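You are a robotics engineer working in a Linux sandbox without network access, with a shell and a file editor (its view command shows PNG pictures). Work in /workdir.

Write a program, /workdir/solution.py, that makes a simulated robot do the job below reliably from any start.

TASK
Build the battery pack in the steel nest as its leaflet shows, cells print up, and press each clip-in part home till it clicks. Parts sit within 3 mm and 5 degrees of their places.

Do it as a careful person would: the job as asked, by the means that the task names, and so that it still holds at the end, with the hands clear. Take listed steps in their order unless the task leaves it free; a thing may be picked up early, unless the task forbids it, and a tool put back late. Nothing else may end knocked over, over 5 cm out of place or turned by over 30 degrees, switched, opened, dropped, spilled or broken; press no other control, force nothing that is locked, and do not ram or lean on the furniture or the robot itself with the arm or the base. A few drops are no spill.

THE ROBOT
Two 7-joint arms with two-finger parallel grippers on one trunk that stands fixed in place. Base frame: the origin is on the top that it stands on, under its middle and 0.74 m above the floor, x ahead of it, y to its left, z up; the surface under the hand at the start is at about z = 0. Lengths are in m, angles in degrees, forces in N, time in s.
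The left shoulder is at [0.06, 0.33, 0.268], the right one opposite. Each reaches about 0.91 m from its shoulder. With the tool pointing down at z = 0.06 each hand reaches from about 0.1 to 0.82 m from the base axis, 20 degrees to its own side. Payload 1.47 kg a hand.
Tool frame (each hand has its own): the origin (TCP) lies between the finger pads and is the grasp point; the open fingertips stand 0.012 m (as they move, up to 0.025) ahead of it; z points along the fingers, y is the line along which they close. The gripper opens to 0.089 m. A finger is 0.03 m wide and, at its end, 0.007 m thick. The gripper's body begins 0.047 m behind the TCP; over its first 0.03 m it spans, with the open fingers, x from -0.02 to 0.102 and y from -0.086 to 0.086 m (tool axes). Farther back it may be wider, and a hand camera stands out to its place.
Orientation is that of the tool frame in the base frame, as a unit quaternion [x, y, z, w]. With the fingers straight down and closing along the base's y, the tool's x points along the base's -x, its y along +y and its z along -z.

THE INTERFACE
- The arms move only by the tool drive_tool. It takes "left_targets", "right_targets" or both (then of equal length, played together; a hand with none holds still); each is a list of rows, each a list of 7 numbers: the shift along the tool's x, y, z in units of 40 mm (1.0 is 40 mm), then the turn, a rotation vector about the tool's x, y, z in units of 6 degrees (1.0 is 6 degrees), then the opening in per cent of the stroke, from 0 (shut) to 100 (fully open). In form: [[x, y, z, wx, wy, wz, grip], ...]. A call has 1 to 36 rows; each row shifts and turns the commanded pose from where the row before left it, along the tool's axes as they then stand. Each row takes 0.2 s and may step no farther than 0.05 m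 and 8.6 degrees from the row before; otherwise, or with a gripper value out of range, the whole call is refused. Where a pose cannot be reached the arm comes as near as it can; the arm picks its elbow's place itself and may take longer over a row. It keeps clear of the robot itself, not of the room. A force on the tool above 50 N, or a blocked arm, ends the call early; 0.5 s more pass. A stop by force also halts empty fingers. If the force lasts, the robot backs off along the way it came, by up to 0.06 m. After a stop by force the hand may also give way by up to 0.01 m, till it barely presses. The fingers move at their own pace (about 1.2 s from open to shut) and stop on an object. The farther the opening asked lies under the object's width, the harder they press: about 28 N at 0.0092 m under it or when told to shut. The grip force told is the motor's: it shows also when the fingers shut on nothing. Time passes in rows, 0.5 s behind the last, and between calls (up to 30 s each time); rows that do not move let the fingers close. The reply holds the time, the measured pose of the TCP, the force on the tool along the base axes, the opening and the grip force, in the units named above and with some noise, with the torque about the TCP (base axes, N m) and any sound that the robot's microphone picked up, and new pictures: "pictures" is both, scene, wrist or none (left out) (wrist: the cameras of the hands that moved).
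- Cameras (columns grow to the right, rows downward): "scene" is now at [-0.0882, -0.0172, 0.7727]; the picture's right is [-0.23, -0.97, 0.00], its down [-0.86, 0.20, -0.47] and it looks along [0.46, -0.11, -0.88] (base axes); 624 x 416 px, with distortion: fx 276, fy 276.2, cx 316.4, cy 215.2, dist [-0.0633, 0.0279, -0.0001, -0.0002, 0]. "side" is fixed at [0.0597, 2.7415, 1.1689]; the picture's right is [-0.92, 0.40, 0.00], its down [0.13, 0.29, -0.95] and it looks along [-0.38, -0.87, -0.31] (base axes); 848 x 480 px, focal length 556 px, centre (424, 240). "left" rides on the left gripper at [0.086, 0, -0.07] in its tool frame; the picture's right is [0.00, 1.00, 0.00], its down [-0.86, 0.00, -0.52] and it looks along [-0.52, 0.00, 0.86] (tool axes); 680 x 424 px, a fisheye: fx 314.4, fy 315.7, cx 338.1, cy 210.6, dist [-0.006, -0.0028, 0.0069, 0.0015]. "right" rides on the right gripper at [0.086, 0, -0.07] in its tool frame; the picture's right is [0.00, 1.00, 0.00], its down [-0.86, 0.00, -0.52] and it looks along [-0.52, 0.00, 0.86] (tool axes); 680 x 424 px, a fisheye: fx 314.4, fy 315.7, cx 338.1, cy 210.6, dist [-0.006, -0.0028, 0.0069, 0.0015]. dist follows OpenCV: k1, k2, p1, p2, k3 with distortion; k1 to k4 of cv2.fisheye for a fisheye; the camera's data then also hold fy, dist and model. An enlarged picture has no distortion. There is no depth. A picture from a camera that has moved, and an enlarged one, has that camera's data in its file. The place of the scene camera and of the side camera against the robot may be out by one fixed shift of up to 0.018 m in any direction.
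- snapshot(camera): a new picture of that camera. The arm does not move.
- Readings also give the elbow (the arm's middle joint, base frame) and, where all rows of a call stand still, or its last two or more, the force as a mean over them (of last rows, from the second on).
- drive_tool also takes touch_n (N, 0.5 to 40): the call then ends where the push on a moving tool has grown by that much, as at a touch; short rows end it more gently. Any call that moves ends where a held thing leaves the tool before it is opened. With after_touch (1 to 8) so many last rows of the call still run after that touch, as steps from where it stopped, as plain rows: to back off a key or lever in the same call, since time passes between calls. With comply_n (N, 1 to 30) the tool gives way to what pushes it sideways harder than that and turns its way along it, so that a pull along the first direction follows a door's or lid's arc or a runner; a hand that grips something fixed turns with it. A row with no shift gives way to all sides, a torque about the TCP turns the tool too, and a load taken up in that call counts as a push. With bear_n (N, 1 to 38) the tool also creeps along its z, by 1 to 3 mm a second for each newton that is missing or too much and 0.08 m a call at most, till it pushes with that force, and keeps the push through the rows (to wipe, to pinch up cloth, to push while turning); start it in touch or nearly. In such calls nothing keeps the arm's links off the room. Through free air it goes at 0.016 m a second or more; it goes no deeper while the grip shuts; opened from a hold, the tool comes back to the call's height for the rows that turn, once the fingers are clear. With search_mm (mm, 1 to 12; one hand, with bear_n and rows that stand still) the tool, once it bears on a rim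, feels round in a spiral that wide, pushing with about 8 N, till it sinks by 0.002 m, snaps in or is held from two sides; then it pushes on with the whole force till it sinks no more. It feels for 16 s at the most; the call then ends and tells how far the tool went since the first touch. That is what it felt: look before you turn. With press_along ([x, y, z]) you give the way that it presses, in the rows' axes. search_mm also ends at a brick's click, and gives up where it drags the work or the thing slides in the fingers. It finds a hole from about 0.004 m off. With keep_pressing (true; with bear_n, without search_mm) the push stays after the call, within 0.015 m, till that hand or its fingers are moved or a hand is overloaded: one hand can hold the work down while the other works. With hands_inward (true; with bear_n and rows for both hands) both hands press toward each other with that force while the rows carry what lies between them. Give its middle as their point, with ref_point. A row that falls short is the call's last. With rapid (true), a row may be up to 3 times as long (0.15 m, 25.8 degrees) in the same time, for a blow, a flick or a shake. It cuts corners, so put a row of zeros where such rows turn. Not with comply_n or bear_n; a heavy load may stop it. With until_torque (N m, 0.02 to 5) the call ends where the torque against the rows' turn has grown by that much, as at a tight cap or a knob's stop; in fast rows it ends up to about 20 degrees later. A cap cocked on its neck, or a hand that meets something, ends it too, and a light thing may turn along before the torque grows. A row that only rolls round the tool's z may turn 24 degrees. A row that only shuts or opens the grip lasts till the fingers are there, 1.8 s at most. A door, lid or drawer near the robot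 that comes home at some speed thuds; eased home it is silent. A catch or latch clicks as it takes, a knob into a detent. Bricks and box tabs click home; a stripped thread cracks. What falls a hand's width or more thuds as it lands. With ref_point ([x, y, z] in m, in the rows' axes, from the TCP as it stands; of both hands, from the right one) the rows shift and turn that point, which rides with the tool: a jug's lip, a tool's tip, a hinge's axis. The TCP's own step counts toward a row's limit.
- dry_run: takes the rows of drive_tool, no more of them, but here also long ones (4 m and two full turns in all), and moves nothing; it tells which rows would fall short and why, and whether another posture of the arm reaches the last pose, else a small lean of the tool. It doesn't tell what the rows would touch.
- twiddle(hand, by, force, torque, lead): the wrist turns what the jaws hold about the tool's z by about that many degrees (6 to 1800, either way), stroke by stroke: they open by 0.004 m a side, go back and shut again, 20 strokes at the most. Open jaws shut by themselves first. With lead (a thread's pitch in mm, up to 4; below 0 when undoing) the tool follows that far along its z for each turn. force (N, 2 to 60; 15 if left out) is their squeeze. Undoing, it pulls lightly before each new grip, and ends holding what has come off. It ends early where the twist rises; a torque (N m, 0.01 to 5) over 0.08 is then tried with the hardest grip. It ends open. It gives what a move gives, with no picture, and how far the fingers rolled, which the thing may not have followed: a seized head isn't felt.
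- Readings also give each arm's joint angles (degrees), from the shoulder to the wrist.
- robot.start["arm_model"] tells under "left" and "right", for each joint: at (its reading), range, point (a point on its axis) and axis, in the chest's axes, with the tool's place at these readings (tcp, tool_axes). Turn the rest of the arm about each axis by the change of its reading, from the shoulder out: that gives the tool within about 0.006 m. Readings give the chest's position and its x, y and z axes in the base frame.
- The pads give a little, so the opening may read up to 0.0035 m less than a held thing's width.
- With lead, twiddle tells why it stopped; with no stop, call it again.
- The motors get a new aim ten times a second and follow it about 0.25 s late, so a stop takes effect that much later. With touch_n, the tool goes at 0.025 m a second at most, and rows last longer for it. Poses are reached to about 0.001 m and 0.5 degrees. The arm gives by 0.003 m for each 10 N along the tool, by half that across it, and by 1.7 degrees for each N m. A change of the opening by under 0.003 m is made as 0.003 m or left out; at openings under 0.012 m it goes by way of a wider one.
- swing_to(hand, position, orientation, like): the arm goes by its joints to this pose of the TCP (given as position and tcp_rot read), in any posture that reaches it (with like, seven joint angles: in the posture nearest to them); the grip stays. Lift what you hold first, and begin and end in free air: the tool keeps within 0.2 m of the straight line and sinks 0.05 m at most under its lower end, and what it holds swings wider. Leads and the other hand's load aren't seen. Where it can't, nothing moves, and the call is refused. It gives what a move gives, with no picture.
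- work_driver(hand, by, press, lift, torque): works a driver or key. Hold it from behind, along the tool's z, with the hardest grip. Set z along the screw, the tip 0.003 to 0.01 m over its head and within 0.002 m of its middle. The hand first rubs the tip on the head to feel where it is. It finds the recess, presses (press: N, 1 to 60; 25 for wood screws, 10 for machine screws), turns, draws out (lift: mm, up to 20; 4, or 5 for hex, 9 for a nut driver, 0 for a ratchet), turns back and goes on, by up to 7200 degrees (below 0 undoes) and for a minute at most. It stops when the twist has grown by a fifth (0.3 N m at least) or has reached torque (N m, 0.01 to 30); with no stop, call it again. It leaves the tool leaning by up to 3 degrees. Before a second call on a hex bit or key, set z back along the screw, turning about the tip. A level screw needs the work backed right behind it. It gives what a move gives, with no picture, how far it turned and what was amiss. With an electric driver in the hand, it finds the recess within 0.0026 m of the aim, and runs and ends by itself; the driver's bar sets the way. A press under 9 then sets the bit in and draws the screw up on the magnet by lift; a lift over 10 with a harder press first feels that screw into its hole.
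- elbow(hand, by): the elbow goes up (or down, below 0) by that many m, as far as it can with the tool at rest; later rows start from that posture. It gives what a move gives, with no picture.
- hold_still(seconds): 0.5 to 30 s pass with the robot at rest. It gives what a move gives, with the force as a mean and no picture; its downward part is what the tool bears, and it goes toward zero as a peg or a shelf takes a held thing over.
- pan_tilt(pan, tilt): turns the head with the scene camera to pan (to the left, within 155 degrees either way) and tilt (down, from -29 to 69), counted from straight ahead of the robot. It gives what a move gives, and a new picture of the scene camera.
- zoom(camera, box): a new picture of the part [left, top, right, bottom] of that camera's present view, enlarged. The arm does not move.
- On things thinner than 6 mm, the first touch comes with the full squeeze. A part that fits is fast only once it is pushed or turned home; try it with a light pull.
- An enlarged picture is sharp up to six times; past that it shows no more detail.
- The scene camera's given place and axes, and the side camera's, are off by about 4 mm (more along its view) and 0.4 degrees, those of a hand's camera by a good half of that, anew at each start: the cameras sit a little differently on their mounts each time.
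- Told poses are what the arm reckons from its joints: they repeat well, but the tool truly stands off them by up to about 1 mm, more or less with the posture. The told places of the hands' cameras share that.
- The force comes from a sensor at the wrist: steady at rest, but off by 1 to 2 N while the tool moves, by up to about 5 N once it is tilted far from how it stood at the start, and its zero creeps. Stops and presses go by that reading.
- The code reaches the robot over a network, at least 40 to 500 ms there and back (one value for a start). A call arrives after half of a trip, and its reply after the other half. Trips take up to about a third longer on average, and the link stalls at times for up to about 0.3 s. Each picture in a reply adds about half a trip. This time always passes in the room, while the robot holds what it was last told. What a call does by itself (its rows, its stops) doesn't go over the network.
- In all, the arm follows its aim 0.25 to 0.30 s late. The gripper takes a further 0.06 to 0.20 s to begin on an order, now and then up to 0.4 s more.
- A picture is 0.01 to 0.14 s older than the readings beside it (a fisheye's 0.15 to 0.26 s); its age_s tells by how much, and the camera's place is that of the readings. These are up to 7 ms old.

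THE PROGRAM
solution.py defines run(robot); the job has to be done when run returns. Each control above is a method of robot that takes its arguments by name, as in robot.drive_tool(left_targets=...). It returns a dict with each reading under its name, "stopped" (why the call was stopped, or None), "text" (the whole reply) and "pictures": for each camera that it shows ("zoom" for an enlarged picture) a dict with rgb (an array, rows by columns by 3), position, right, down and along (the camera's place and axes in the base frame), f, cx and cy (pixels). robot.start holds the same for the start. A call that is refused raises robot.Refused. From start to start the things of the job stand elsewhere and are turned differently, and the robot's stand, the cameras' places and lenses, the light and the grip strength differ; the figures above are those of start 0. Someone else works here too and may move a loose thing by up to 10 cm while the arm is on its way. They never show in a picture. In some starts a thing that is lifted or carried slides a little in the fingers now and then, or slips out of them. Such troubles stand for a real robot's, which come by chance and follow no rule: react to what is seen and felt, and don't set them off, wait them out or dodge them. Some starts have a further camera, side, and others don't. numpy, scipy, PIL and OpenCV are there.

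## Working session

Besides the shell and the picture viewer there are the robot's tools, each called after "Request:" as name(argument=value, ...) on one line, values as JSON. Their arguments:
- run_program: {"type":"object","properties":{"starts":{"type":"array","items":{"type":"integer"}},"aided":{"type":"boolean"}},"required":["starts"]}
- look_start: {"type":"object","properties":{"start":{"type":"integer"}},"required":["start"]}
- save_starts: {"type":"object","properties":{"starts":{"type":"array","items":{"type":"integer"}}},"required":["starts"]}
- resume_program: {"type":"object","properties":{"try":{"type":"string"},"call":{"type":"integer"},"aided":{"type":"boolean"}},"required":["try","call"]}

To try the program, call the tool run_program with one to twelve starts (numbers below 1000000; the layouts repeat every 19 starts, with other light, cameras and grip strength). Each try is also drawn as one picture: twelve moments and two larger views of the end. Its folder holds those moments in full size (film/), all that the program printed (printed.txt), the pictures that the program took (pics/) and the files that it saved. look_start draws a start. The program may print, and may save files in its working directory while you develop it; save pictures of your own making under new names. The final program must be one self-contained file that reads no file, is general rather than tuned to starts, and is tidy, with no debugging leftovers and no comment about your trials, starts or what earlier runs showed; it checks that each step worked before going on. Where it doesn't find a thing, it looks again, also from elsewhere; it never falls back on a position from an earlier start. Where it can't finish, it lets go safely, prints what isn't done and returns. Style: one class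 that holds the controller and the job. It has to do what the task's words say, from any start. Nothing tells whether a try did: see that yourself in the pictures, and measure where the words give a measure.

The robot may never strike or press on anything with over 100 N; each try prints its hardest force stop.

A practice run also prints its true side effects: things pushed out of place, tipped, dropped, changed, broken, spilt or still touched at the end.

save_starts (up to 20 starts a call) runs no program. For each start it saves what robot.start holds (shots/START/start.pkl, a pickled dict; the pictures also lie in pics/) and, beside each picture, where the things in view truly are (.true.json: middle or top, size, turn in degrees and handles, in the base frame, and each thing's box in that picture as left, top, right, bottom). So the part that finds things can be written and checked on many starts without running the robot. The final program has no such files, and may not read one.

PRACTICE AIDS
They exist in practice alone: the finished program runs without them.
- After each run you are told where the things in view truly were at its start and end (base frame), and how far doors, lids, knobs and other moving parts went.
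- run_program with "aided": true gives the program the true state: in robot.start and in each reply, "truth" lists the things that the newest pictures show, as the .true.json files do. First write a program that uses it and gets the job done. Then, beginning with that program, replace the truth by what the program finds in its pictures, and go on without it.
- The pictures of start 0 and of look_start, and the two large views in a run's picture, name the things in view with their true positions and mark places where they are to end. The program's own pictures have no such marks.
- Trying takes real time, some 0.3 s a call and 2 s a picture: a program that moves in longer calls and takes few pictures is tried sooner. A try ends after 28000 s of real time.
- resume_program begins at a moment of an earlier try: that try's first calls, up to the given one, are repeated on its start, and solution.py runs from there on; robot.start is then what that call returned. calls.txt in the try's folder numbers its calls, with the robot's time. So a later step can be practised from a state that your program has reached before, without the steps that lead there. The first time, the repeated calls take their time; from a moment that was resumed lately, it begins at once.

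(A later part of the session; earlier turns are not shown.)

```bash
cd /workdir/dev; cat src/00_geometry* src/10_shapes* src/15_grips*
```

```text
"""Builds the battery pack in its steel nest, as the leaflet shows.

Every part is found and measured with the hand cameras, by matching its drawing against the edges
and colours in the pictures. A planner picks a grip that is clear both where the part lies and
where it goes; a part that lies wrong is first stood up on the kit board. Each part is looked at
again in the hand and in its seat, and the clip-in parts are pressed home with the shut fingertips.

Lengths are in mm, angles in degrees, forces in N. A pose is a 4 x 4 matrix.
"""
import functools
import itertools
from types import SimpleNamespace as Record

import cv2
import numpy as np
from numpy.lib.stride_tricks import sliding_window_view
from numpy.linalg import inv, norm
from scipy.spatial.transform import Rotation

# ---------------------------------------------------------------------------------- geometry

X, Y, Z = np.eye(3)
HANDS = ("right", "left")


def pose(at=(0, 0, 0), turn=(0, 0, 0)):
    """A pose from a place and either a rotation vector or a rotation matrix."""
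    result = np.eye(4)
    result[:3, 3] = at
    result[:3, :3] = turn if np.ndim(turn) == 2 else Rotation.from_rotvec(turn, degrees=True).as_matrix()
    return result


def carry(poses, points):
    """The points as one pose, or each of a stack of poses, carries them."""
    return points @ np.swapaxes(poses[..., :3, :3], -1, -2) + poses[..., None, :3, 3]


def shifted(poses, by):
    result = poses.copy()
    result[..., :3, 3] += by
    return result


def turn_between(a, b):
    """The rotation vector from pose a to pose b, in a's axes."""
    return Rotation.from_matrix(a[:3, :3].T @ b[:3, :3]).as_rotvec(degrees=True)


def blend(a, b, share):
    return shifted(a, share * (b[:3, 3] - a[:3, 3])) @ pose(turn=share * turn_between(a, b))


def unit(vectors):
    return vectors / (norm(vectors, axis=-1, keepdims=True) + 1e-12)


def angle_between(a, b):
    return np.degrees(np.arccos(np.clip(np.sum(unit(a) * unit(b), axis=-1), -1, 1)))


def spaced(low, high, step):
    """Evenly spaced values from low to high, both included, at most step apart."""
    return np.linspace(low, high, int(np.ceil(abs(high - low) / step - 1e-9)) + 1)


def lattice(*axes):
    return np.array(list(itertools.product(*axes)), float)


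POINTING_DOWN = pose(turn=180 * Y)

# ------------------------------------------------------------------------------------ shapes
# A shape is a list of six-sided solids. Each part is drawn as it sits in the pack: the origin is
# under its middle, x points to the pack's terminal end and z up.

FACES = np.array([[0, 2, 3, 1], [4, 5, 7, 6], [0, 1, 5, 4], [2, 6, 7, 3], [0, 4, 6, 2], [1, 3, 7, 5]])
EDGES = [(*sorted(set(FACES[i]) & set(FACES[j])), i, j)
         for i, j in itertools.combinations(range(6), 2) if set(FACES[i]) & set(FACES[j])]


def solid(colour, x, y, z, taper=0.0, bevel=0.0):
    """A box from its three ranges; one number stands for a range about zero.

    taper draws the top in: on all sides, or by (low x, high x, low y, high y).
    """
    x, y, z = (r if np.ndim(r) else (-r, r) for r in (x, y, z))
    corners = lattice(z, y, x)[:, ::-1].copy()
    x0, x1, y0, y1 = np.broadcast_to(taper, 4)
    corners[4:, :2] += [[x0, y0], [-x1, y0], [x0, -y1], [-x1, -y1]]
    return [Record(colour=colour, corners=corners, bevel=bevel)]


def placed(solids, where):
    return [Record(colour=s.colour, corners=carry(where, s.corners), bevel=s.bevel) for s in solids]


def paired(solids, axis=1):
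    """The solids together with their mirror images along the axis."""
    flip = 1 - 2 * np.eye(3)[axis]
    order = np.arange(8) ^ (1 << axis)
    return solids + [Record(colour=s.colour, corners=s.corners[order] * flip, bevel=s.bevel) for s in solids]


def post(colour, x, y, z, taper):
    """A box whose top, between the last two heights, is drawn in."""
    return solid(colour, x, y, z[:2]) + solid(colour, x, y, z[1:], taper)


def socket(colour, at, outer, inner, z, lead_in):
    """Four walls round a hole that widens between the last two heights."""
    sides = post(colour, outer[0], (inner[1], outer[1]), z, (0, 0, lead_in, 0))
    ends = post(colour, (inner[0], outer[0]), outer[1], z, (lead_in, 0, 0, 0))
    return placed(paired(sides) + paired(ends, 0), pose((*at, 0)))


DRAWINGS = {
    "nest": solid("steel", 88, 41.8, (3, 15), bevel=0.6)
    + paired(post("white", (73.7, 81.2), 18, (15, 17.5, 20.3), 1.45), 0)
    + paired(paired(post("white", (48.2, 68.2), (27.55, 35.1), (15, 17.5, 20.3), 1.45), 0)),
    "kit board": solid("beige", 280, (-85, 215), (-8, 0)),
    "holders": socket("grey", (250, 96.5), (10, 15), (7, 12), (0, 3.5, 5), 1)
    + socket("grey", (250, 25), (6, 12.7), (0.9, 7.6), (0, 5.5, 6.1), 0.35)
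    + solid("grey", (130, 135), (87, 112), (0, 8)) + solid("grey", (185, 190), (87, 112), (0, 8))
    + solid("grey", (145, 175), (163, 191), (0, 8)),
    "chassis": solid("black", 73, 26.95, (0, 7.75), bevel=0.6)
    + paired(post("black", (-66.9, -54.1), (18.64, 24.06), (7.75, 27.9, 29.9), 1.17)
             + post("black", (-1.95, 10.7), (18.64, 24.06), (7.75, 27.9, 29.9), 1.17)
             + post("black", (10.65, 14.1), (12.05, 24.06), (7.75, 27.9, 29.9), 1.0)
             + post("black", (66.8, 70.5), (21, 24.06), (7.75, 13.9, 15.8), 1.0))
    + post("black", (-69.1, -66.7), 24.06, (7.75, 27.9, 29.9), 1.0)
    + socket("black", (22.35, 0), (7.8, 16.8), (5.3, 14.35), (7.75, 9.8, 11.3), 0.94),
    "protection board": solid("green", 16.95, 20.4, (0, 1.35))
    + socket("white", (8, 0), (8.8, 13.8), (6.23, 11.24), (1.35, 4.5, 6), 1.03)
    + socket("black", (-9, 0), (4.44, 10.85), (1.08, 7.47), (1.35, 8, 10), 1.25),
    "cell": solid("blue", 38, 17.95, (0, 10), bevel=1.2) + solid("amber", (31.2, 37.2), 17, (10, 10.1))
    + paired(solid("steel", (38, 44.3), (3.9, 9.1), (4.9, 5.2))),
    "spacer pad": solid("pink", 37.95, 18, (0, 4), bevel=0.3),
    "tab bridge": solid("white", 4, 12.9, (0, 1.2), -1.1) + solid("white", 5.1, 14, (1.2, 23.1))
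    + paired(solid("copper", (-5.1, -0.5), (3.5, 9.5), (23.1, 23.2))),
    "terminal block": solid("black", 5.1, 10.1, (0, 1.3), -0.9) + post("black", 6, 11, (1.3, 31.6, 33.5), 1.26)
    + paired(solid("gold", 3.6, (0.5, 3.9), (33.5, 33.6)) + solid("gold", 3.6, (4.9, 8.3), (33.5, 33.6))),
    "fuse": solid("red", 2.45, 9.5, (6.6, 18.45), bevel=0.5) + paired(solid("steel", 0.3, (2, 7.2), (0, 6.6))),
    "cover": paired(solid("yellow", 73.1, (24.5, 26.95), (0, 27.3)) + solid("yellow", 73.1, (11.6, 26.95), (27.3, 29.8)))
    + paired(solid("yellow", (70.7, 73.1), 26.95, (0, 27.3)), 0)
    + solid("yellow", (-73.1, 49.5), 26.95, (27.3, 29.8)) + solid("yellow", (62.8, 73.1), 26.95, (27.3, 29.8))
    + solid("black", (-61, 28.8), 19.75, (29.8, 29.95)),
    "terminal cap": solid("orange", 9.05, 14.05, (7.2, 10.75))
    + placed(socket("orange", (0, 0), (9, 14), (6.23, 11.23), (0, 5.7, 7.2), 0.96), pose((0, 0, 7.2), 180 * Y)),
}


def planes_of(solids):
    """The outward planes of the solids' faces: solid, face, (normal, offset)."""
    quads = np.array([s.corners for s in solids])[:, FACES]
    normals = unit(np.cross(quads[:, :, 2] - quads[:, :, 0], quads[:, :, 3] - quads[:, :, 1]))
    return np.dstack([normals, -np.sum(normals * quads.mean(2), axis=2)])


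def heights_over(planes, points):
    """How far the points are outside the planes: face, solid, point."""
    return np.swapaxes(planes, 0, 1).astype(np.float32) @ np.c_[points, np.ones(len(points))].T.astype(np.float32)


def inside(planes, points):
    return (heights_over(planes, points).max(0) < 0).any(0)


def hidden(planes, points, eye):
    """Which of the points one of the solids hides from the eye."""
    start, end = heights_over(planes, points) + 0.02, heights_over(planes, eye[None]) + 0.02
    near = ~((start > 0) & (end > 0)).any(0).all(1)
    start, slope = start[:, near], end[:, near] - start[:, near]
    crossing = -start / np.where(np.abs(slope) < 1e-6, 1e-6, slope)
    enter = np.where(slope < 0, crossing, 0).max(0, initial=0)
    leave = np.where(slope >= 0, crossing, 1).min(0, initial=1)
    return (enter < leave - 1e-4).any(0)


def edge_samples(solids, planes, step):
    """Points along the edges that show, with the edge's direction and its two faces' normals."""
    rows = []
    for body, faces in zip(solids, planes):
        for a, b, i, j in EDGES:
            along = body.corners[b] - body.corners[a]
            count = max(1, round(norm(along) / step)) if norm(along) > 1.4 else 0
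            rows += [[*(body.corners[a] + along * (k + 0.5) / count), *unit(along), *faces[i, :3], *faces[j, :3], body.bevel]
                     for k in range(count)]
    rows = np.array(rows)
    points, along, first, second = (rows[:, k:k + 3] for k in (0, 3, 6, 9))
    buried, seam = True, False
    for own, other in ((first, second), (second, first)):
        inward = np.cross(along, own)
        inward *= -np.sign(np.sum(inward * other, axis=1))[:, None]
        covered = inside(planes, points + 0.2 * inward + 0.1 * own)
        goes_on = inside(planes, points - 0.2 * inward - 0.03 * own) & ~inside(planes, points - 0.2 * inward + 0.03 * own)
        buried, seam = buried & covered, seam | (goes_on & ~covered)
    rows = rows[~(buried | seam)]
    return Record(points=rows[:, :3], along=rows[:, 3:6], first=rows[:, 6:9], second=rows[:, 9:12], bevel=rows[:, 12:])


def face_samples(solids, planes, step):
    """Points spread over the faces that show, with their normals, colours and areas."""
    points, normals, colours, areas = [], [], [], []
    for body, faces in zip(solids, planes):
        for (a, b, c, d), plane in zip(body.corners[FACES], faces):
            sides = norm(b - a), norm(d - a)
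            if min(sides) < 1.2:
                continue
            shares = lattice(*[(np.arange(n) + 0.5) / n for n in (max(2, round(side / step)) for side in sides)])
            for u, v in shares:
                points.append((1 - v) * ((1 - u) * a + u * b) + v * ((1 - u) * d + u * c))
                normals.append(plane[:3])
                colours.append(body.colour)
                areas.append(sides[0] * sides[1] / len(shares))
    points, normals, colours, areas = map(np.array, (points, normals, colours, areas))
    show = ~inside(planes, points + 0.05 * normals)
    return Record(points=points[show], normals=normals[show], colours=colours[show], areas=areas[show])


def shape_of(solids):
    corners = np.concatenate([s.corners for s in solids])
    low, high = corners.min(0), corners.max(0)
    size, planes = norm(high - low), planes_of(solids)
    return Record(solids=solids, planes=planes, corners=corners, low=low, high=high, middle=(low + high) / 2, size=size,
                  edges=edge_samples(solids, planes, size / 40), faces=face_samples(solids, planes, size / 18))


def apart(shape, a, b):
    """How far any corner of the shape moves from pose a to pose b."""
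    return norm(carry(a, shape.corners) - carry(b, shape.corners), axis=1).max()


def twins(shape, where, axes):
    """The pose, and what a half turn about each of the axes through the shape's middle makes of it."""
    return [where] + [where @ pose(shape.middle) @ pose(turn=180 * axis) @ pose(-shape.middle) for axis in axes]


def levelled(shape, where):
    """The pose turned about the shape's middle till it lies flat, with its lowest point as high as before."""
    up = np.argmax(np.abs(where[2, :3]))
    middle = pose(carry(where, shape.middle[None])[0])
    flat = middle @ pose(turn=Rotation.align_vectors([Z], [where[:3, up] * np.sign(where[2, up])])[0].as_matrix()) @ inv(middle) @ where
    return shifted(flat, (carry(where, shape.corners)[:, 2].min() - carry(flat, shape.corners)[:, 2].min()) * Z)


def resting_turns(shape, tilts):
    """The ways in which a shape can lie: on any face that it can stand on, the broad ones also tilted."""
    turns, extent = [], shape.high - shape.low
    for up in np.vstack([np.eye(3), -np.eye(3)]):
        footing = extent[up == 0].min() / (extent @ np.abs(up))
        if footing > 0.1:
            flat = pose(turn=Rotation.align_vectors([Z], [up])[0].as_matrix())
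            leans = [pose(turn=tilt * np.array([np.cos(a), np.sin(a), 0])) for tilt in tilts if footing > 0.9
                     for a in np.linspace(0, 2 * np.pi, tilt // 2, endpoint=False)]
            turns += [pose(turn=yaw * Z) @ lean @ flat for lean in [np.eye(4)] + leans for yaw in range(0, 360, 9)]
    return np.array(turns) @ pose(-shape.middle)


SHAPES = {kind: shape_of(solids) for kind, solids in DRAWINGS.items()}
SHAPES["kit"] = shape_of(DRAWINGS["kit board"] + DRAWINGS["nest"])
RESTING = {kind: resting_turns(shape, (12, 24)) for kind, shape in SHAPES.items()}
RESTING["kit"] = np.array([pose(turn=yaw * Z) for yaw in range(0, 360, 2)]) @ pose(-SHAPES["kit"].middle)

# The colour that tells which way round a part lies, where its outline hardly does.
MARKS = {"tab bridge": "copper", "terminal block": "gold", "cell": "amber"}

# The parts that squash in a grip.
SOFT = {"spacer pad"}

# The axes about which a half turn leaves a part as it was.
SYMMETRIES = {"spacer pad": (X, Y, Z), "terminal block": (Z,), "fuse": (Z,), "terminal cap": (Z,)}

# The leaflet's steps: the part, its place on the chassis, and whether it clips in.
STEPS = [("chassis", (0, 0, 0), False), ("protection board", (48, 0, 11.2), True), ("cell", (-28, 0, 7.8), False),
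         ("spacer pad", (-28, 0, 17.8), False), ("cell", (-28, 0, 21.8), False), ("tab bridge", (22.35, 0, 7.8), True),
         ("terminal block", (56, 0, 12.6), True), ("fuse", (39, 0, 14.6), True), ("cover", (0, 0, 7.8), True),
         ("terminal cap", (56, 0, 39), True)]
CHASSIS_IN_NEST = pose((0, 0, 15))
BLOCK_IN_HOLDER = pose((250, 96.5, 0))
FUSE_IN_HOLDER = pose((250, 25, 0))
FUSE_HOLDER = shape_of(placed(DRAWINGS["holders"][8:16], inv(FUSE_IN_HOLDER)))

# The hand, in its tool frame.

PAD_HALF_WIDTH = 14.7
PAD_LENGTH = 38.8
FULL_OPENING = 88.9
HAND_BODY = (solid("white", 27, 52, (-100, -47)) + solid("white", 38, 50, (-170, -100))
             + solid("black", (-62, -35), 18, (-127, -82)) + solid("black", (68, 108), 24, (-106, -65))
             + solid("white", 48, 48, (-290, -170)))


def finger_reach(opening):
    """How far the fingertips stand ahead of the tool's origin."""
    return 24.05 - 55 * (1 - np.sqrt(1 - ((opening / 2 - 9) / 55) ** 2))


def fingertips(opening):
    """The pad, the plate and the rib of each finger."""
    side, tip = opening / 2, finger_reach(opening)
    return paired(solid("black", PAD_HALF_WIDTH, (side - 0.1, side + 2.1), (tip - PAD_LENGTH, tip), bevel=0.4)
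                  + solid("black", 15.5, (side + 2.1, side + 7.1), (tip - PAD_LENGTH, tip - 0.9))
                  + solid("black", 7.6, (side + 7.1, side + 14), (tip - PAD_LENGTH, tip - 10.3)))


def finger_solids(opening):
    side, root = opening / 2, finger_reach(opening) - PAD_LENGTH
    return fingertips(opening) + paired(solid("black", 14, (side + 1, side + 46), (-60, root), (0, 0, 0, 26)))


def wire_points(solids, step):
    """Points along all edges of the solids."""
    return np.concatenate([np.linspace(s.corners[a], s.corners[b], int(norm(s.corners[b] - s.corners[a]) / step) + 2)
                           for s in solids for a, b, _, _ in EDGES])


HAND_BODY_POINTS = np.concatenate([wire_points(HAND_BODY, 25), face_samples(HAND_BODY, planes_of(HAND_BODY), 25).points])
OPEN_FINGERS = shape_of(fingertips(FULL_OPENING))
ARM_COLUMN = solid("white", 55, 55, (0, 14)) + solid("white", 42, 42, (0, 340))
HEAD_POLE = solid("black", (-110, 35), 40, (0, 800))
POSTURE_SEEDS = np.array([[0, 0, 0, 120, 0, 60, 0], [-60, 0, 60, 140, 60, 60, 0], [60, 0, -60, 140, -60, 60, 0],
                          [0, 10, 30, 150, 140, 0, 0], [0, 10, -30, 150, -140, 0, 0]], float)

# Room that is left for whatever else stands on the table: round the kit board (in the nest's
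# frame), and everywhere as long as the kit board has not been found.
OUTSKIRTS = (solid("", (370, 900), 700, (0, 140)) + solid("", (-900, -400), 700, (0, 140)) + solid("", (-400, -305), 700, (0, 30))
             + [s for k in range(8) for s in solid("", 900, (250 + 20 * k, 700), (0, 35 * (k + 1)))])
UNEXPLORED = solid("", 1200, 1200, (0, 250))


# ------------------------------------------------------------------------------------- grips

SIDE_ROOM = 3.5
LEAST_ROOM = 0.4
SQUEEZE = 5.0
RECOIL = 1.0
PROBES = 1.2 * np.array([0 * X, X, -X, Y, -Y])
EXTRA_MOVE = 2.5
HARDEST_PUSH = 47.0
GIVE = np.array([0.15, 0.15, 0.3])

# How far above its seat a clip-in part may stand in its socket before it is pressed.
SLACK = {"protection board": 3.5, "tab bridge": 2.5, "terminal block": 3.5, "fuse": 5.3, "cover": 5, "terminal cap": 5}


@functools.cache
def sweep_points(width, opening):
    """Points on the fingers' ends as they move between the width and the opening."""
    tip = finger_reach(np.clip(18, width, opening))
    inner, outer = width / 2 + 0.4, opening / 2 + 7.1
    across = spaced(inner, outer, 3.6)
    points = np.vstack([lattice(spaced(-15.5, 15.5, 3.5), across, [tip]), lattice([-15.5, 15.5], across, tip - spaced(3.5, 39, 3.6)),
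                        lattice([-7.6, 0, 7.6], [outer + 3.5, outer + 7], tip - spaced(10.3, 39, 7))])
    return np.vstack([points, points * [1, -1, 1]])


def grips_across(shape, handle, axis):
    """The ways to pinch a handle, given by its corners, along one of the shape's axes."""
    width = np.ptp(handle[:, axis])
    ends = [handle[np.abs(handle[:, axis] - end) < 0.3] for end in (handle[:, axis].min(), handle[:, axis].max())]
    low, high = np.max([end.min(0) for end in ends], axis=0), np.min([end.max(0) for end in ends], axis=0)
    area = np.delete(high - low, axis).prod()
    if width > 65 or area < 8:
        return
    face = (low + high) / 2 + lattice(*[(np.arange(n) + 0.5) / n - 0.5 for n in np.int32(np.clip(2 * (high - low), 1, 30))]) * (high - low)
    for pitch in range(0, 360, 5):
        turn = pose(turn=np.roll(np.eye(3), axis - 1, axis=0)) @ pose(turn=pitch * Y)
        flat, rim, whole = (carry(inv(turn), points - shape.middle) for points in (face, lattice(*zip(low, high)), shape.corners))
        ways = lattice(spaced(-24, 24, 2), rim[:, 2].min() + np.r_[1.5:5:0.5, 5:10, 10:26:2])
        bite = np.minimum(PAD_HALF_WIDTH - np.abs(flat[:, 0] - ways[:, :1]), ways[:, 1:] - flat[:, 2])
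        contact = np.clip(bite / 2.5, 0, 1) * area / len(face)
        held = contact.sum(1) + 1e-9
        lever = norm((contact @ face / held[:, None] - shape.middle)[:, :2], axis=1)
        cost = np.log(120 / np.minimum(held, 120)) + lever / 10 + (ways[:, 0] / 30) ** 2 + 0.2 * (pitch % 90 > 0)
        for k in np.flatnonzero((held > 2.5) & (ways[:, 1] - whole[:, 2].min() < 55)):
            yield pose(shape.middle) @ turn @ pose((ways[k, 0], 0, ways[k, 1] - finger_reach(width))), width, cost[k], 360 * axis + pitch


def grip_table(rows, rough):
    tools, widths, costs, families = (np.array([row[k] for row in rows]) for k in range(4))
    return Record(tools=tools.reshape(-1, 4, 4), widths=widths, costs=costs, families=families, rough=rough)


@functools.lru_cache(maxsize=1)
def grips_on(kind):
    """The ways to take a part between the pads: the tool's poses in its frame, the widths and how poor each hold is.

    Grips of one family differ only in where they take the part, not in the tool's direction. The
    protection board can also be taken by its white socket, with the fingertips just above its chips.
    """
    shape = SHAPES[kind]
    rows = [row for axis in range(3) for row in grips_across(shape, shape.corners, axis)]
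    if kind == "protection board":
        handle = np.concatenate([body.corners for body in shape.solids if body.colour == "white"])
        rows += [(tool, width, cost, family + 1080) for tool, width, cost, family in grips_across(shape, handle, 1)
                 if carry(tool, sweep_points(width, width))[:, 2].min() > handle[:, 2].min() + 1.6]
    return grip_table(rows, rough=False)


def pinches_on(shape, where):
    """Rough grips on a part however it lies: the fingers close level, from any side, on what is between them."""
    rows, points = [], np.vstack([shape.edges.points, shape.faces.points])
    level = where[:2, np.argmin(np.abs(where[2, :3]))]
    facing = pose(carry(where, shape.middle[None])[0], np.degrees(np.arctan2(level[1], level[0])) * Z)
    for family, (yaw, pitch) in enumerate(lattice(range(0, 180, 15), range(-40, 41, 20))):
        turn = inv(where) @ facing @ pose(turn=yaw * Z) @ POINTING_DOWN @ pose(turn=pitch * Y)
        local = carry(inv(turn), points)
        width, skew = np.ceil(np.ptp(local[:, 1])), np.degrees(np.arccos(min(1, np.abs(turn[:3, 1]).max())))
        for x, depth in lattice(spaced(-21, 21, 3), local[:, 2].min() + np.r_[2:6:0.5, 6:16, 16:26:2]) if width <= 65 else ():
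            held = local[(np.abs(local[:, 0] - x) < PAD_HALF_WIDTH - 1) & (local[:, 2] < depth - 1)]
            if len(held) > 5 and np.ptp(held[:, 1]) > 0.7 * width:
                area = np.ptp(held[:, 0]) * np.ptp(held[:, 2]) + 1
                cost = np.log(120 / min(area, 120)) + abs(held[:, 0].mean()) / 10 + (x / 30) ** 2 + (skew / 25) ** 2
                rows.append((turn @ pose((x, (local[:, 1].min() + local[:, 1].max()) / 2, depth - finger_reach(width))), width, cost, family))
    return grip_table(rows, rough=True)


def batches(widths):
    """Each of the finite widths with the indices of the grips that have it, a few hundred at a time."""
    for width in set(widths[np.isfinite(widths)]):
        use = np.flatnonzero(widths == width)
        for first in range(0, len(use), 500):
            yield width, use[first:first + 500]


def turns_to_go(where):
    """How many quarter turns a part that lies like this is from upright."""
    return np.round(angle_between(where[..., :3, 2], Z) / 90)
```

```bash
cd /workdir/dev; cat src/70_plan.py src/90_job.py src/30_class.py
```

```text
    # ------------------------------------------------------------------------------- planning

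    def pack(self):
        """The pose of the chassis in the nest."""
        return self.nest @ CHASSIS_IN_NEST

    def landmark(self):
        """The shape by which the next part's seat is found: the pack so far, in its own frame."""
        built = [solid for part in self.parts if part.home for solid in placed(DRAWINGS[part.kind], part.seat)]
        return shape_of(built or placed(DRAWINGS["nest"], inv(CHASSIS_IN_NEST)))

    def seats(self, part):
        """The goals that put the part into the pack."""
        landmark = self.landmark()
        return [Record(poses=seat[None], costs=0, landmark=landmark, origin=self.pack(), short=2.5 if part.kind == "fuse" else 0)
                for seat in twins(SHAPES[part.kind], self.pack() @ part.seat, SYMMETRIES.get(part.kind, ())) if seat[2, 2] > 0]

    def stands(self, part, hand, lying):
        """The goal that sets the part down on a free spot of the kit board, lying like this but turned any way round."""
        shape = SHAPES[part.kind]
        spots = carry(self.nest, lattice(spaced(-250, 250, 12), spaced(-60, 190, 12), [0]))
        room = sum(self.relief(margin + shape.size / 2, without=part)(spots) < spots[:, 2] + 1 for margin in (5, 15, 25, 40))
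        footprint = spots[:, None] + shape.size / 2 * lattice([-1, 1], [-1, 1], [0])
        on_board = self.relief(0, without=part)(footprint).min(1) > spots[:, 2] - 1
        dislike = 0.6 * (4 - room) + ((norm(spots - self.column(hand), axis=1) - 380) / 170) ** 2 + 30 * ((room == 0) | ~on_board)
        chosen = []
        for k in np.argsort(dislike):
            if len(chosen) < 3 and all(norm(spots[k] - spots[other]) > 60 for other in chosen):
                chosen.append(k)
        turns = np.array([pose(turn=yaw * Z) @ pose(turn=lying[:3, :3]) @ pose(-shape.middle) for yaw in range(0, 360, 30)])
        corners = carry(turns[0], shape.corners)
        poses = np.concatenate([shifted(turns, spots[k] - corners[:, 2].min() * Z) for k in chosen])
        wobble = np.ptp(corners[:, 2]) / np.min(np.abs(lying[2, :3]) * 1000 + shape.high - shape.low) / 3
        return Record(poses=poses, costs=np.repeat(dislike[chosen], len(turns)) + wobble + EXTRA_MOVE, landmark=None, short=0)

    def stages(self, part, hand, turns_left):
        """The goals that set the part down so many quarter turns from upright. The fuse can stand only in its holder."""
        if part.kind == "fuse" and turns_left == 0:
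            origin = self.nest @ FUSE_IN_HOLDER
            return [Record(poses=seat[None], costs=EXTRA_MOVE, landmark=FUSE_HOLDER, origin=origin, short=2.5)
                    for seat in twins(SHAPES["fuse"], origin, [Z])]
        return [self.stands(part, hand, lying) for lying in RESTING[part.kind][::40]
                if np.abs(lying[2, :3]).max() > 0.99 and turns_to_go(lying) == turns_left]

    def tightness(self, part, tools, widths, margin=1):
        """How tight the fingers' ends are at each of the tool poses; infinite where they don't fit."""
        near, far = self.relief(margin, without=part), self.relief(3.5, without=part)
        lean = angle_between(tools[:, :3, 2], -Z)
        cost = np.full(len(tools), np.inf)
        for width, use in batches(np.where(lean < 76 - 4 * margin, widths, np.inf)):
            points = carry(tools[use], sweep_points(width, width + 2 * SIDE_ROOM))
            room, wide = ((points[..., 2] - under(points)).min(1) for under in (near, far))
            cost[use] = np.where(room < LEAST_ROOM, np.inf, 0.5 * (wide < 0) + 0.15 * np.exp(-room / 1.5) + (lean[use] / 62) ** 2 + (lean[use] / 66) ** 6)
        return cost

    def awkwardness(self, part, hand, tools, widths):
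        """The arm's posture at each of the tool poses, and how awkward it is for the arm and the hand's body."""
        cost, joints = np.full(len(tools), np.inf), np.zeros((len(tools), 7))
        grounds = (self.relief(4, without=part, columns=True), self.relief(14, without=part, columns=True),
                   self.relief(5, without=part, outskirts=True))
        for width, use in batches(widths):
            points = carry(tools[use], np.vstack([HAND_BODY_POINTS, wire_points(finger_solids(width + 2 * SIDE_ROOM)[6:], 8)]))
            near, far, outside = ((points[..., 2] - under(points)).min(1) for under in grounds)
            cost[use] = np.where(near < 3, np.inf, np.exp(-near / 8) + 0.7 * (far < 0) + 3 * (outside < 0))
        use = np.flatnonzero(np.isfinite(cost))
        if len(use):
            joints[use], strain = self.postures(hand, tools[use])
            cost[use] += 0.6 * strain
        return joints, cost

    def reaches(self, part, hand, poses, tools, widths):
        """The postures and their awkwardness for each of the grips on the part at each of the poses."""
        joints, cost = self.awkwardness(part, hand, (poses @ tools[:, None]).reshape(-1, 4, 4), np.repeat(widths, len(poses)))
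        return joints.reshape(len(tools), len(poses), 7), cost.reshape(len(tools), len(poses))

    def plans(self, part, grips, lyings, hand, goals):
        """The grips with which the hand can bring the part to one of the goals, with the cost from each of the poses."""
        taking = grips.costs + self.tightness(part, lyings[0] @ grips.tools, grips.widths)
        taking += (angle_between(lyings[0, 2, :3], grips.tools[:, :3, 1]) / 30 - 3) ** 2
        usable, found = np.flatnonzero(np.isfinite(taking)), []
        for goal in goals:
            placing = shifted(goal.poses[np.argmin(goal.costs)], goal.short * Z) @ grips.tools[usable]
            cost = taking[usable] + self.tightness(part, placing, grips.widths[usable])
            order = np.argsort(cost)[:np.isfinite(cost).sum()]
            order = order[np.sort(np.unique(grips.families[usable[order]], return_index=True)[1])][:24 if goal.landmark else 10]
            tools = np.concatenate([grips.tools[usable[order]] @ roll for roll in (np.eye(4), pose(turn=180 * Z))])
            widths, cost = np.tile(grips.widths[usable[order]], 2), np.tile(cost[order], 2)
            joints, before = self.reaches(part, hand, lyings, tools, widths)
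            use = np.flatnonzero(np.isfinite(before).any(1))
            for k, ends, after in zip(use, *self.reaches(part, hand, goal.poses, tools[use], widths[use])):
                costs = cost[k] + before[k] + np.min(after + goal.costs + np.abs(ends - joints[k][:, None]).max(2) / 250, axis=1)
                found.append(Record(hand=hand, grasp=lyings[0] @ tools[k], grip=tools[k], width=widths[k], joints=joints[k, 0],
                                    rough=grips.rough, goal=goal, costs=costs))
        return found

    def best_plan(self, part):
        """The best way to bring the part nearer to its seat: straight there, or turned toward upright, or first into the open."""
        shape, grips = SHAPES[part.kind], grips_on(part.kind)
        goals = {hand: self.seats(part) + self.stages(part, hand, turns_to_go(part.pose) - 1) for hand in HANDS}
        found = []

        def cost(plan):
            return plan.costs[0] + sum(3 * np.exp(-norm(turn_between(plan.grasp, other)) / 25) for other in part.failed)
        for hand in HANDS:
            if all(cost(plan) > 8 for plan in found):
                found += self.plans(part, grips, part.pose[None], hand, goals[hand])
        for hand in HANDS:
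            if all(cost(plan) > 11 and (not plan.rough or cost(plan) > 22) for plan in found):
                clearing = self.stands(part, hand, part.pose)
                flat = np.array([levelled(shape, lying) for lying in clearing.poses])
                onward = [plan.costs for other in HANDS for plan in self.plans(part, grips, flat, other, goals[other])]
                clearing.costs = clearing.costs + np.min([np.full(len(flat), 25.0), *onward], axis=0)
                clearing.short = 8
                found += self.plans(part, pinches_on(shape, part.pose), part.pose[None], hand, [clearing])
        return min((plan for plan in found if np.isfinite(cost(plan))), key=cost, default=None)

    # -------------------------------------------------------------------------------- the job

    def off_seat(self, part):
        """How far each of the part's corners is from its place."""
        shape, seat = SHAPES[part.kind], self.pack() @ part.seat
        offs = [carry(twin, shape.corners) - carry(seat, shape.corners) for twin in twins(shape, part.pose, SYMMETRIES.get(part.kind, ()))]
        return min(offs, key=norm)

    def in_seat(self, part, allowance=0):
        """Whether the part lies in its seat; a clip-in part may still have to be pressed."""
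        if part.pose is None:
            return False
        off = self.off_seat(part)
        return norm(off[:, :2], axis=1).max() < 2.8 + allowance and off[:, 2].max() < 1.3 * SLACK.get(part.kind, 2.2) + allowance

    def inspect(self, part):
        """Measures the part in the pack against the nest, from two sides. It has no pose afterwards if it isn't there."""
        shape, seat, views = SHAPES[part.kind], self.pack() @ part.seat, []
        middle = carry(seat, shape.middle[None])[0]
        for _ in range(2):
            views += filter(None, [self.look_at(middle, max(70, shape.size / 2 + 25), 230, 35, views)])
        part.pose, part.last_seen = None, middle
        if views:
            pack = [body for other in self.parts if other.home or other is part
                    for body in placed(DRAWINGS[other.kind], self.pack() @ other.seat)]
            views = self.fit(SHAPES["nest"], self.nest, views, pack, 4, FIXED, MOUNT_PLAY).views
            matches = [self.fit(shape, shifted(seat, rise * Z), views, self.scenery(), 2.5, (1.5, 1.5, 2, 3, 3, 3), FIXED)
                       for rise in (0, 2, 4, 7)]
            match = max(matches, key=lambda match: match.evidence)
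            if match.edges > 0.55 and match.colour > 0.45:
                part.pose = match.pose

    def secure(self, part, clicks):
        """Presses the part if it stands in its socket and hasn't clicked since the given count. True if it is home then."""
        if part.clips and self.clicks == clicks and self.in_seat(part):
            self.press(part)
            self.inspect(part)
        if part.clips:
            part.home = self.clicks > clicks or self.in_seat(part) and self.off_seat(part)[:, 2].mean() < 0.6
        else:
            part.home = self.in_seat(part)
        if part.home:
            part.pose = self.pack() @ part.seat
        return part.home

    def install(self, part):
        """Brings the part into its seat, by way of other places if need be, and makes sure that it is home."""
        for _ in range(12):
            if not self.locate(part) or self.secure(part, self.clicks):
                break
            if part.pose is not None:
                plan, clicks = self.best_plan(part), self.clicks
                if plan is None:
                    break
                self.move(part, plan)
                if self.in_seat(part, allowance=2):
                    self.inspect(part)
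                    if self.secure(part, clicks):
                        break
        return part.home

    def build(self):
        if not self.find_kit():
            return
        for part in self.parts:
            if part.kind == "tab bridge":
                part.mistaken.append((self.nest @ BLOCK_IN_HOLDER)[:3, 3])
        for part in self.survey(self.parts):
            self.locate(part)
        for part in self.parts:
            if not self.install(part):
                return

    def run(self):
        """Does the job and leaves the hands empty and clear, however far it got."""
        try:
            self.build()
        except self.robot.Refused as refusal:
            print("The robot refused a move:", refusal)
        if self.load:
            self.put_away()
        if self.working:
            self.park(self.working)
        left = [part.kind for part in self.parts if not part.home]
        print("Not done: " + ", ".join(left) if left else "The pack is built.")


def run(robot):
    PackBuilder(robot).run()
class PackBuilder:
    def __init__(self, robot):
        self.robot = robot
        self.reading = robot.start
        self.chest = pose(1000 * np.array(robot.start["chest position"]), np.transpose(robot.start["chest axes"]))
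        self.aim = {hand: self.tool(hand) for hand in HANDS}
        self.agreed = dict.fromkeys(HANDS, 1)
        self.opening = dict.fromkeys(HANDS, FULL_OPENING)
        self.mount = {hand: inv(self.aim[hand]) @ camera_pose(robot.start["pictures"][hand]) for hand in HANDS}
        self.calibrated = set()
        self.whites = {hand: [] for hand in HANDS}
        self.working = None
        self.load = None
        self.nest = None
        self.clicks = 0
        self.parts = [Record(kind=kind, seat=pose(place), clips=clips, home=False, pose=None, last_seen=None,
                             mistaken=[], failed=[]) for kind, place, clips in STEPS]
```

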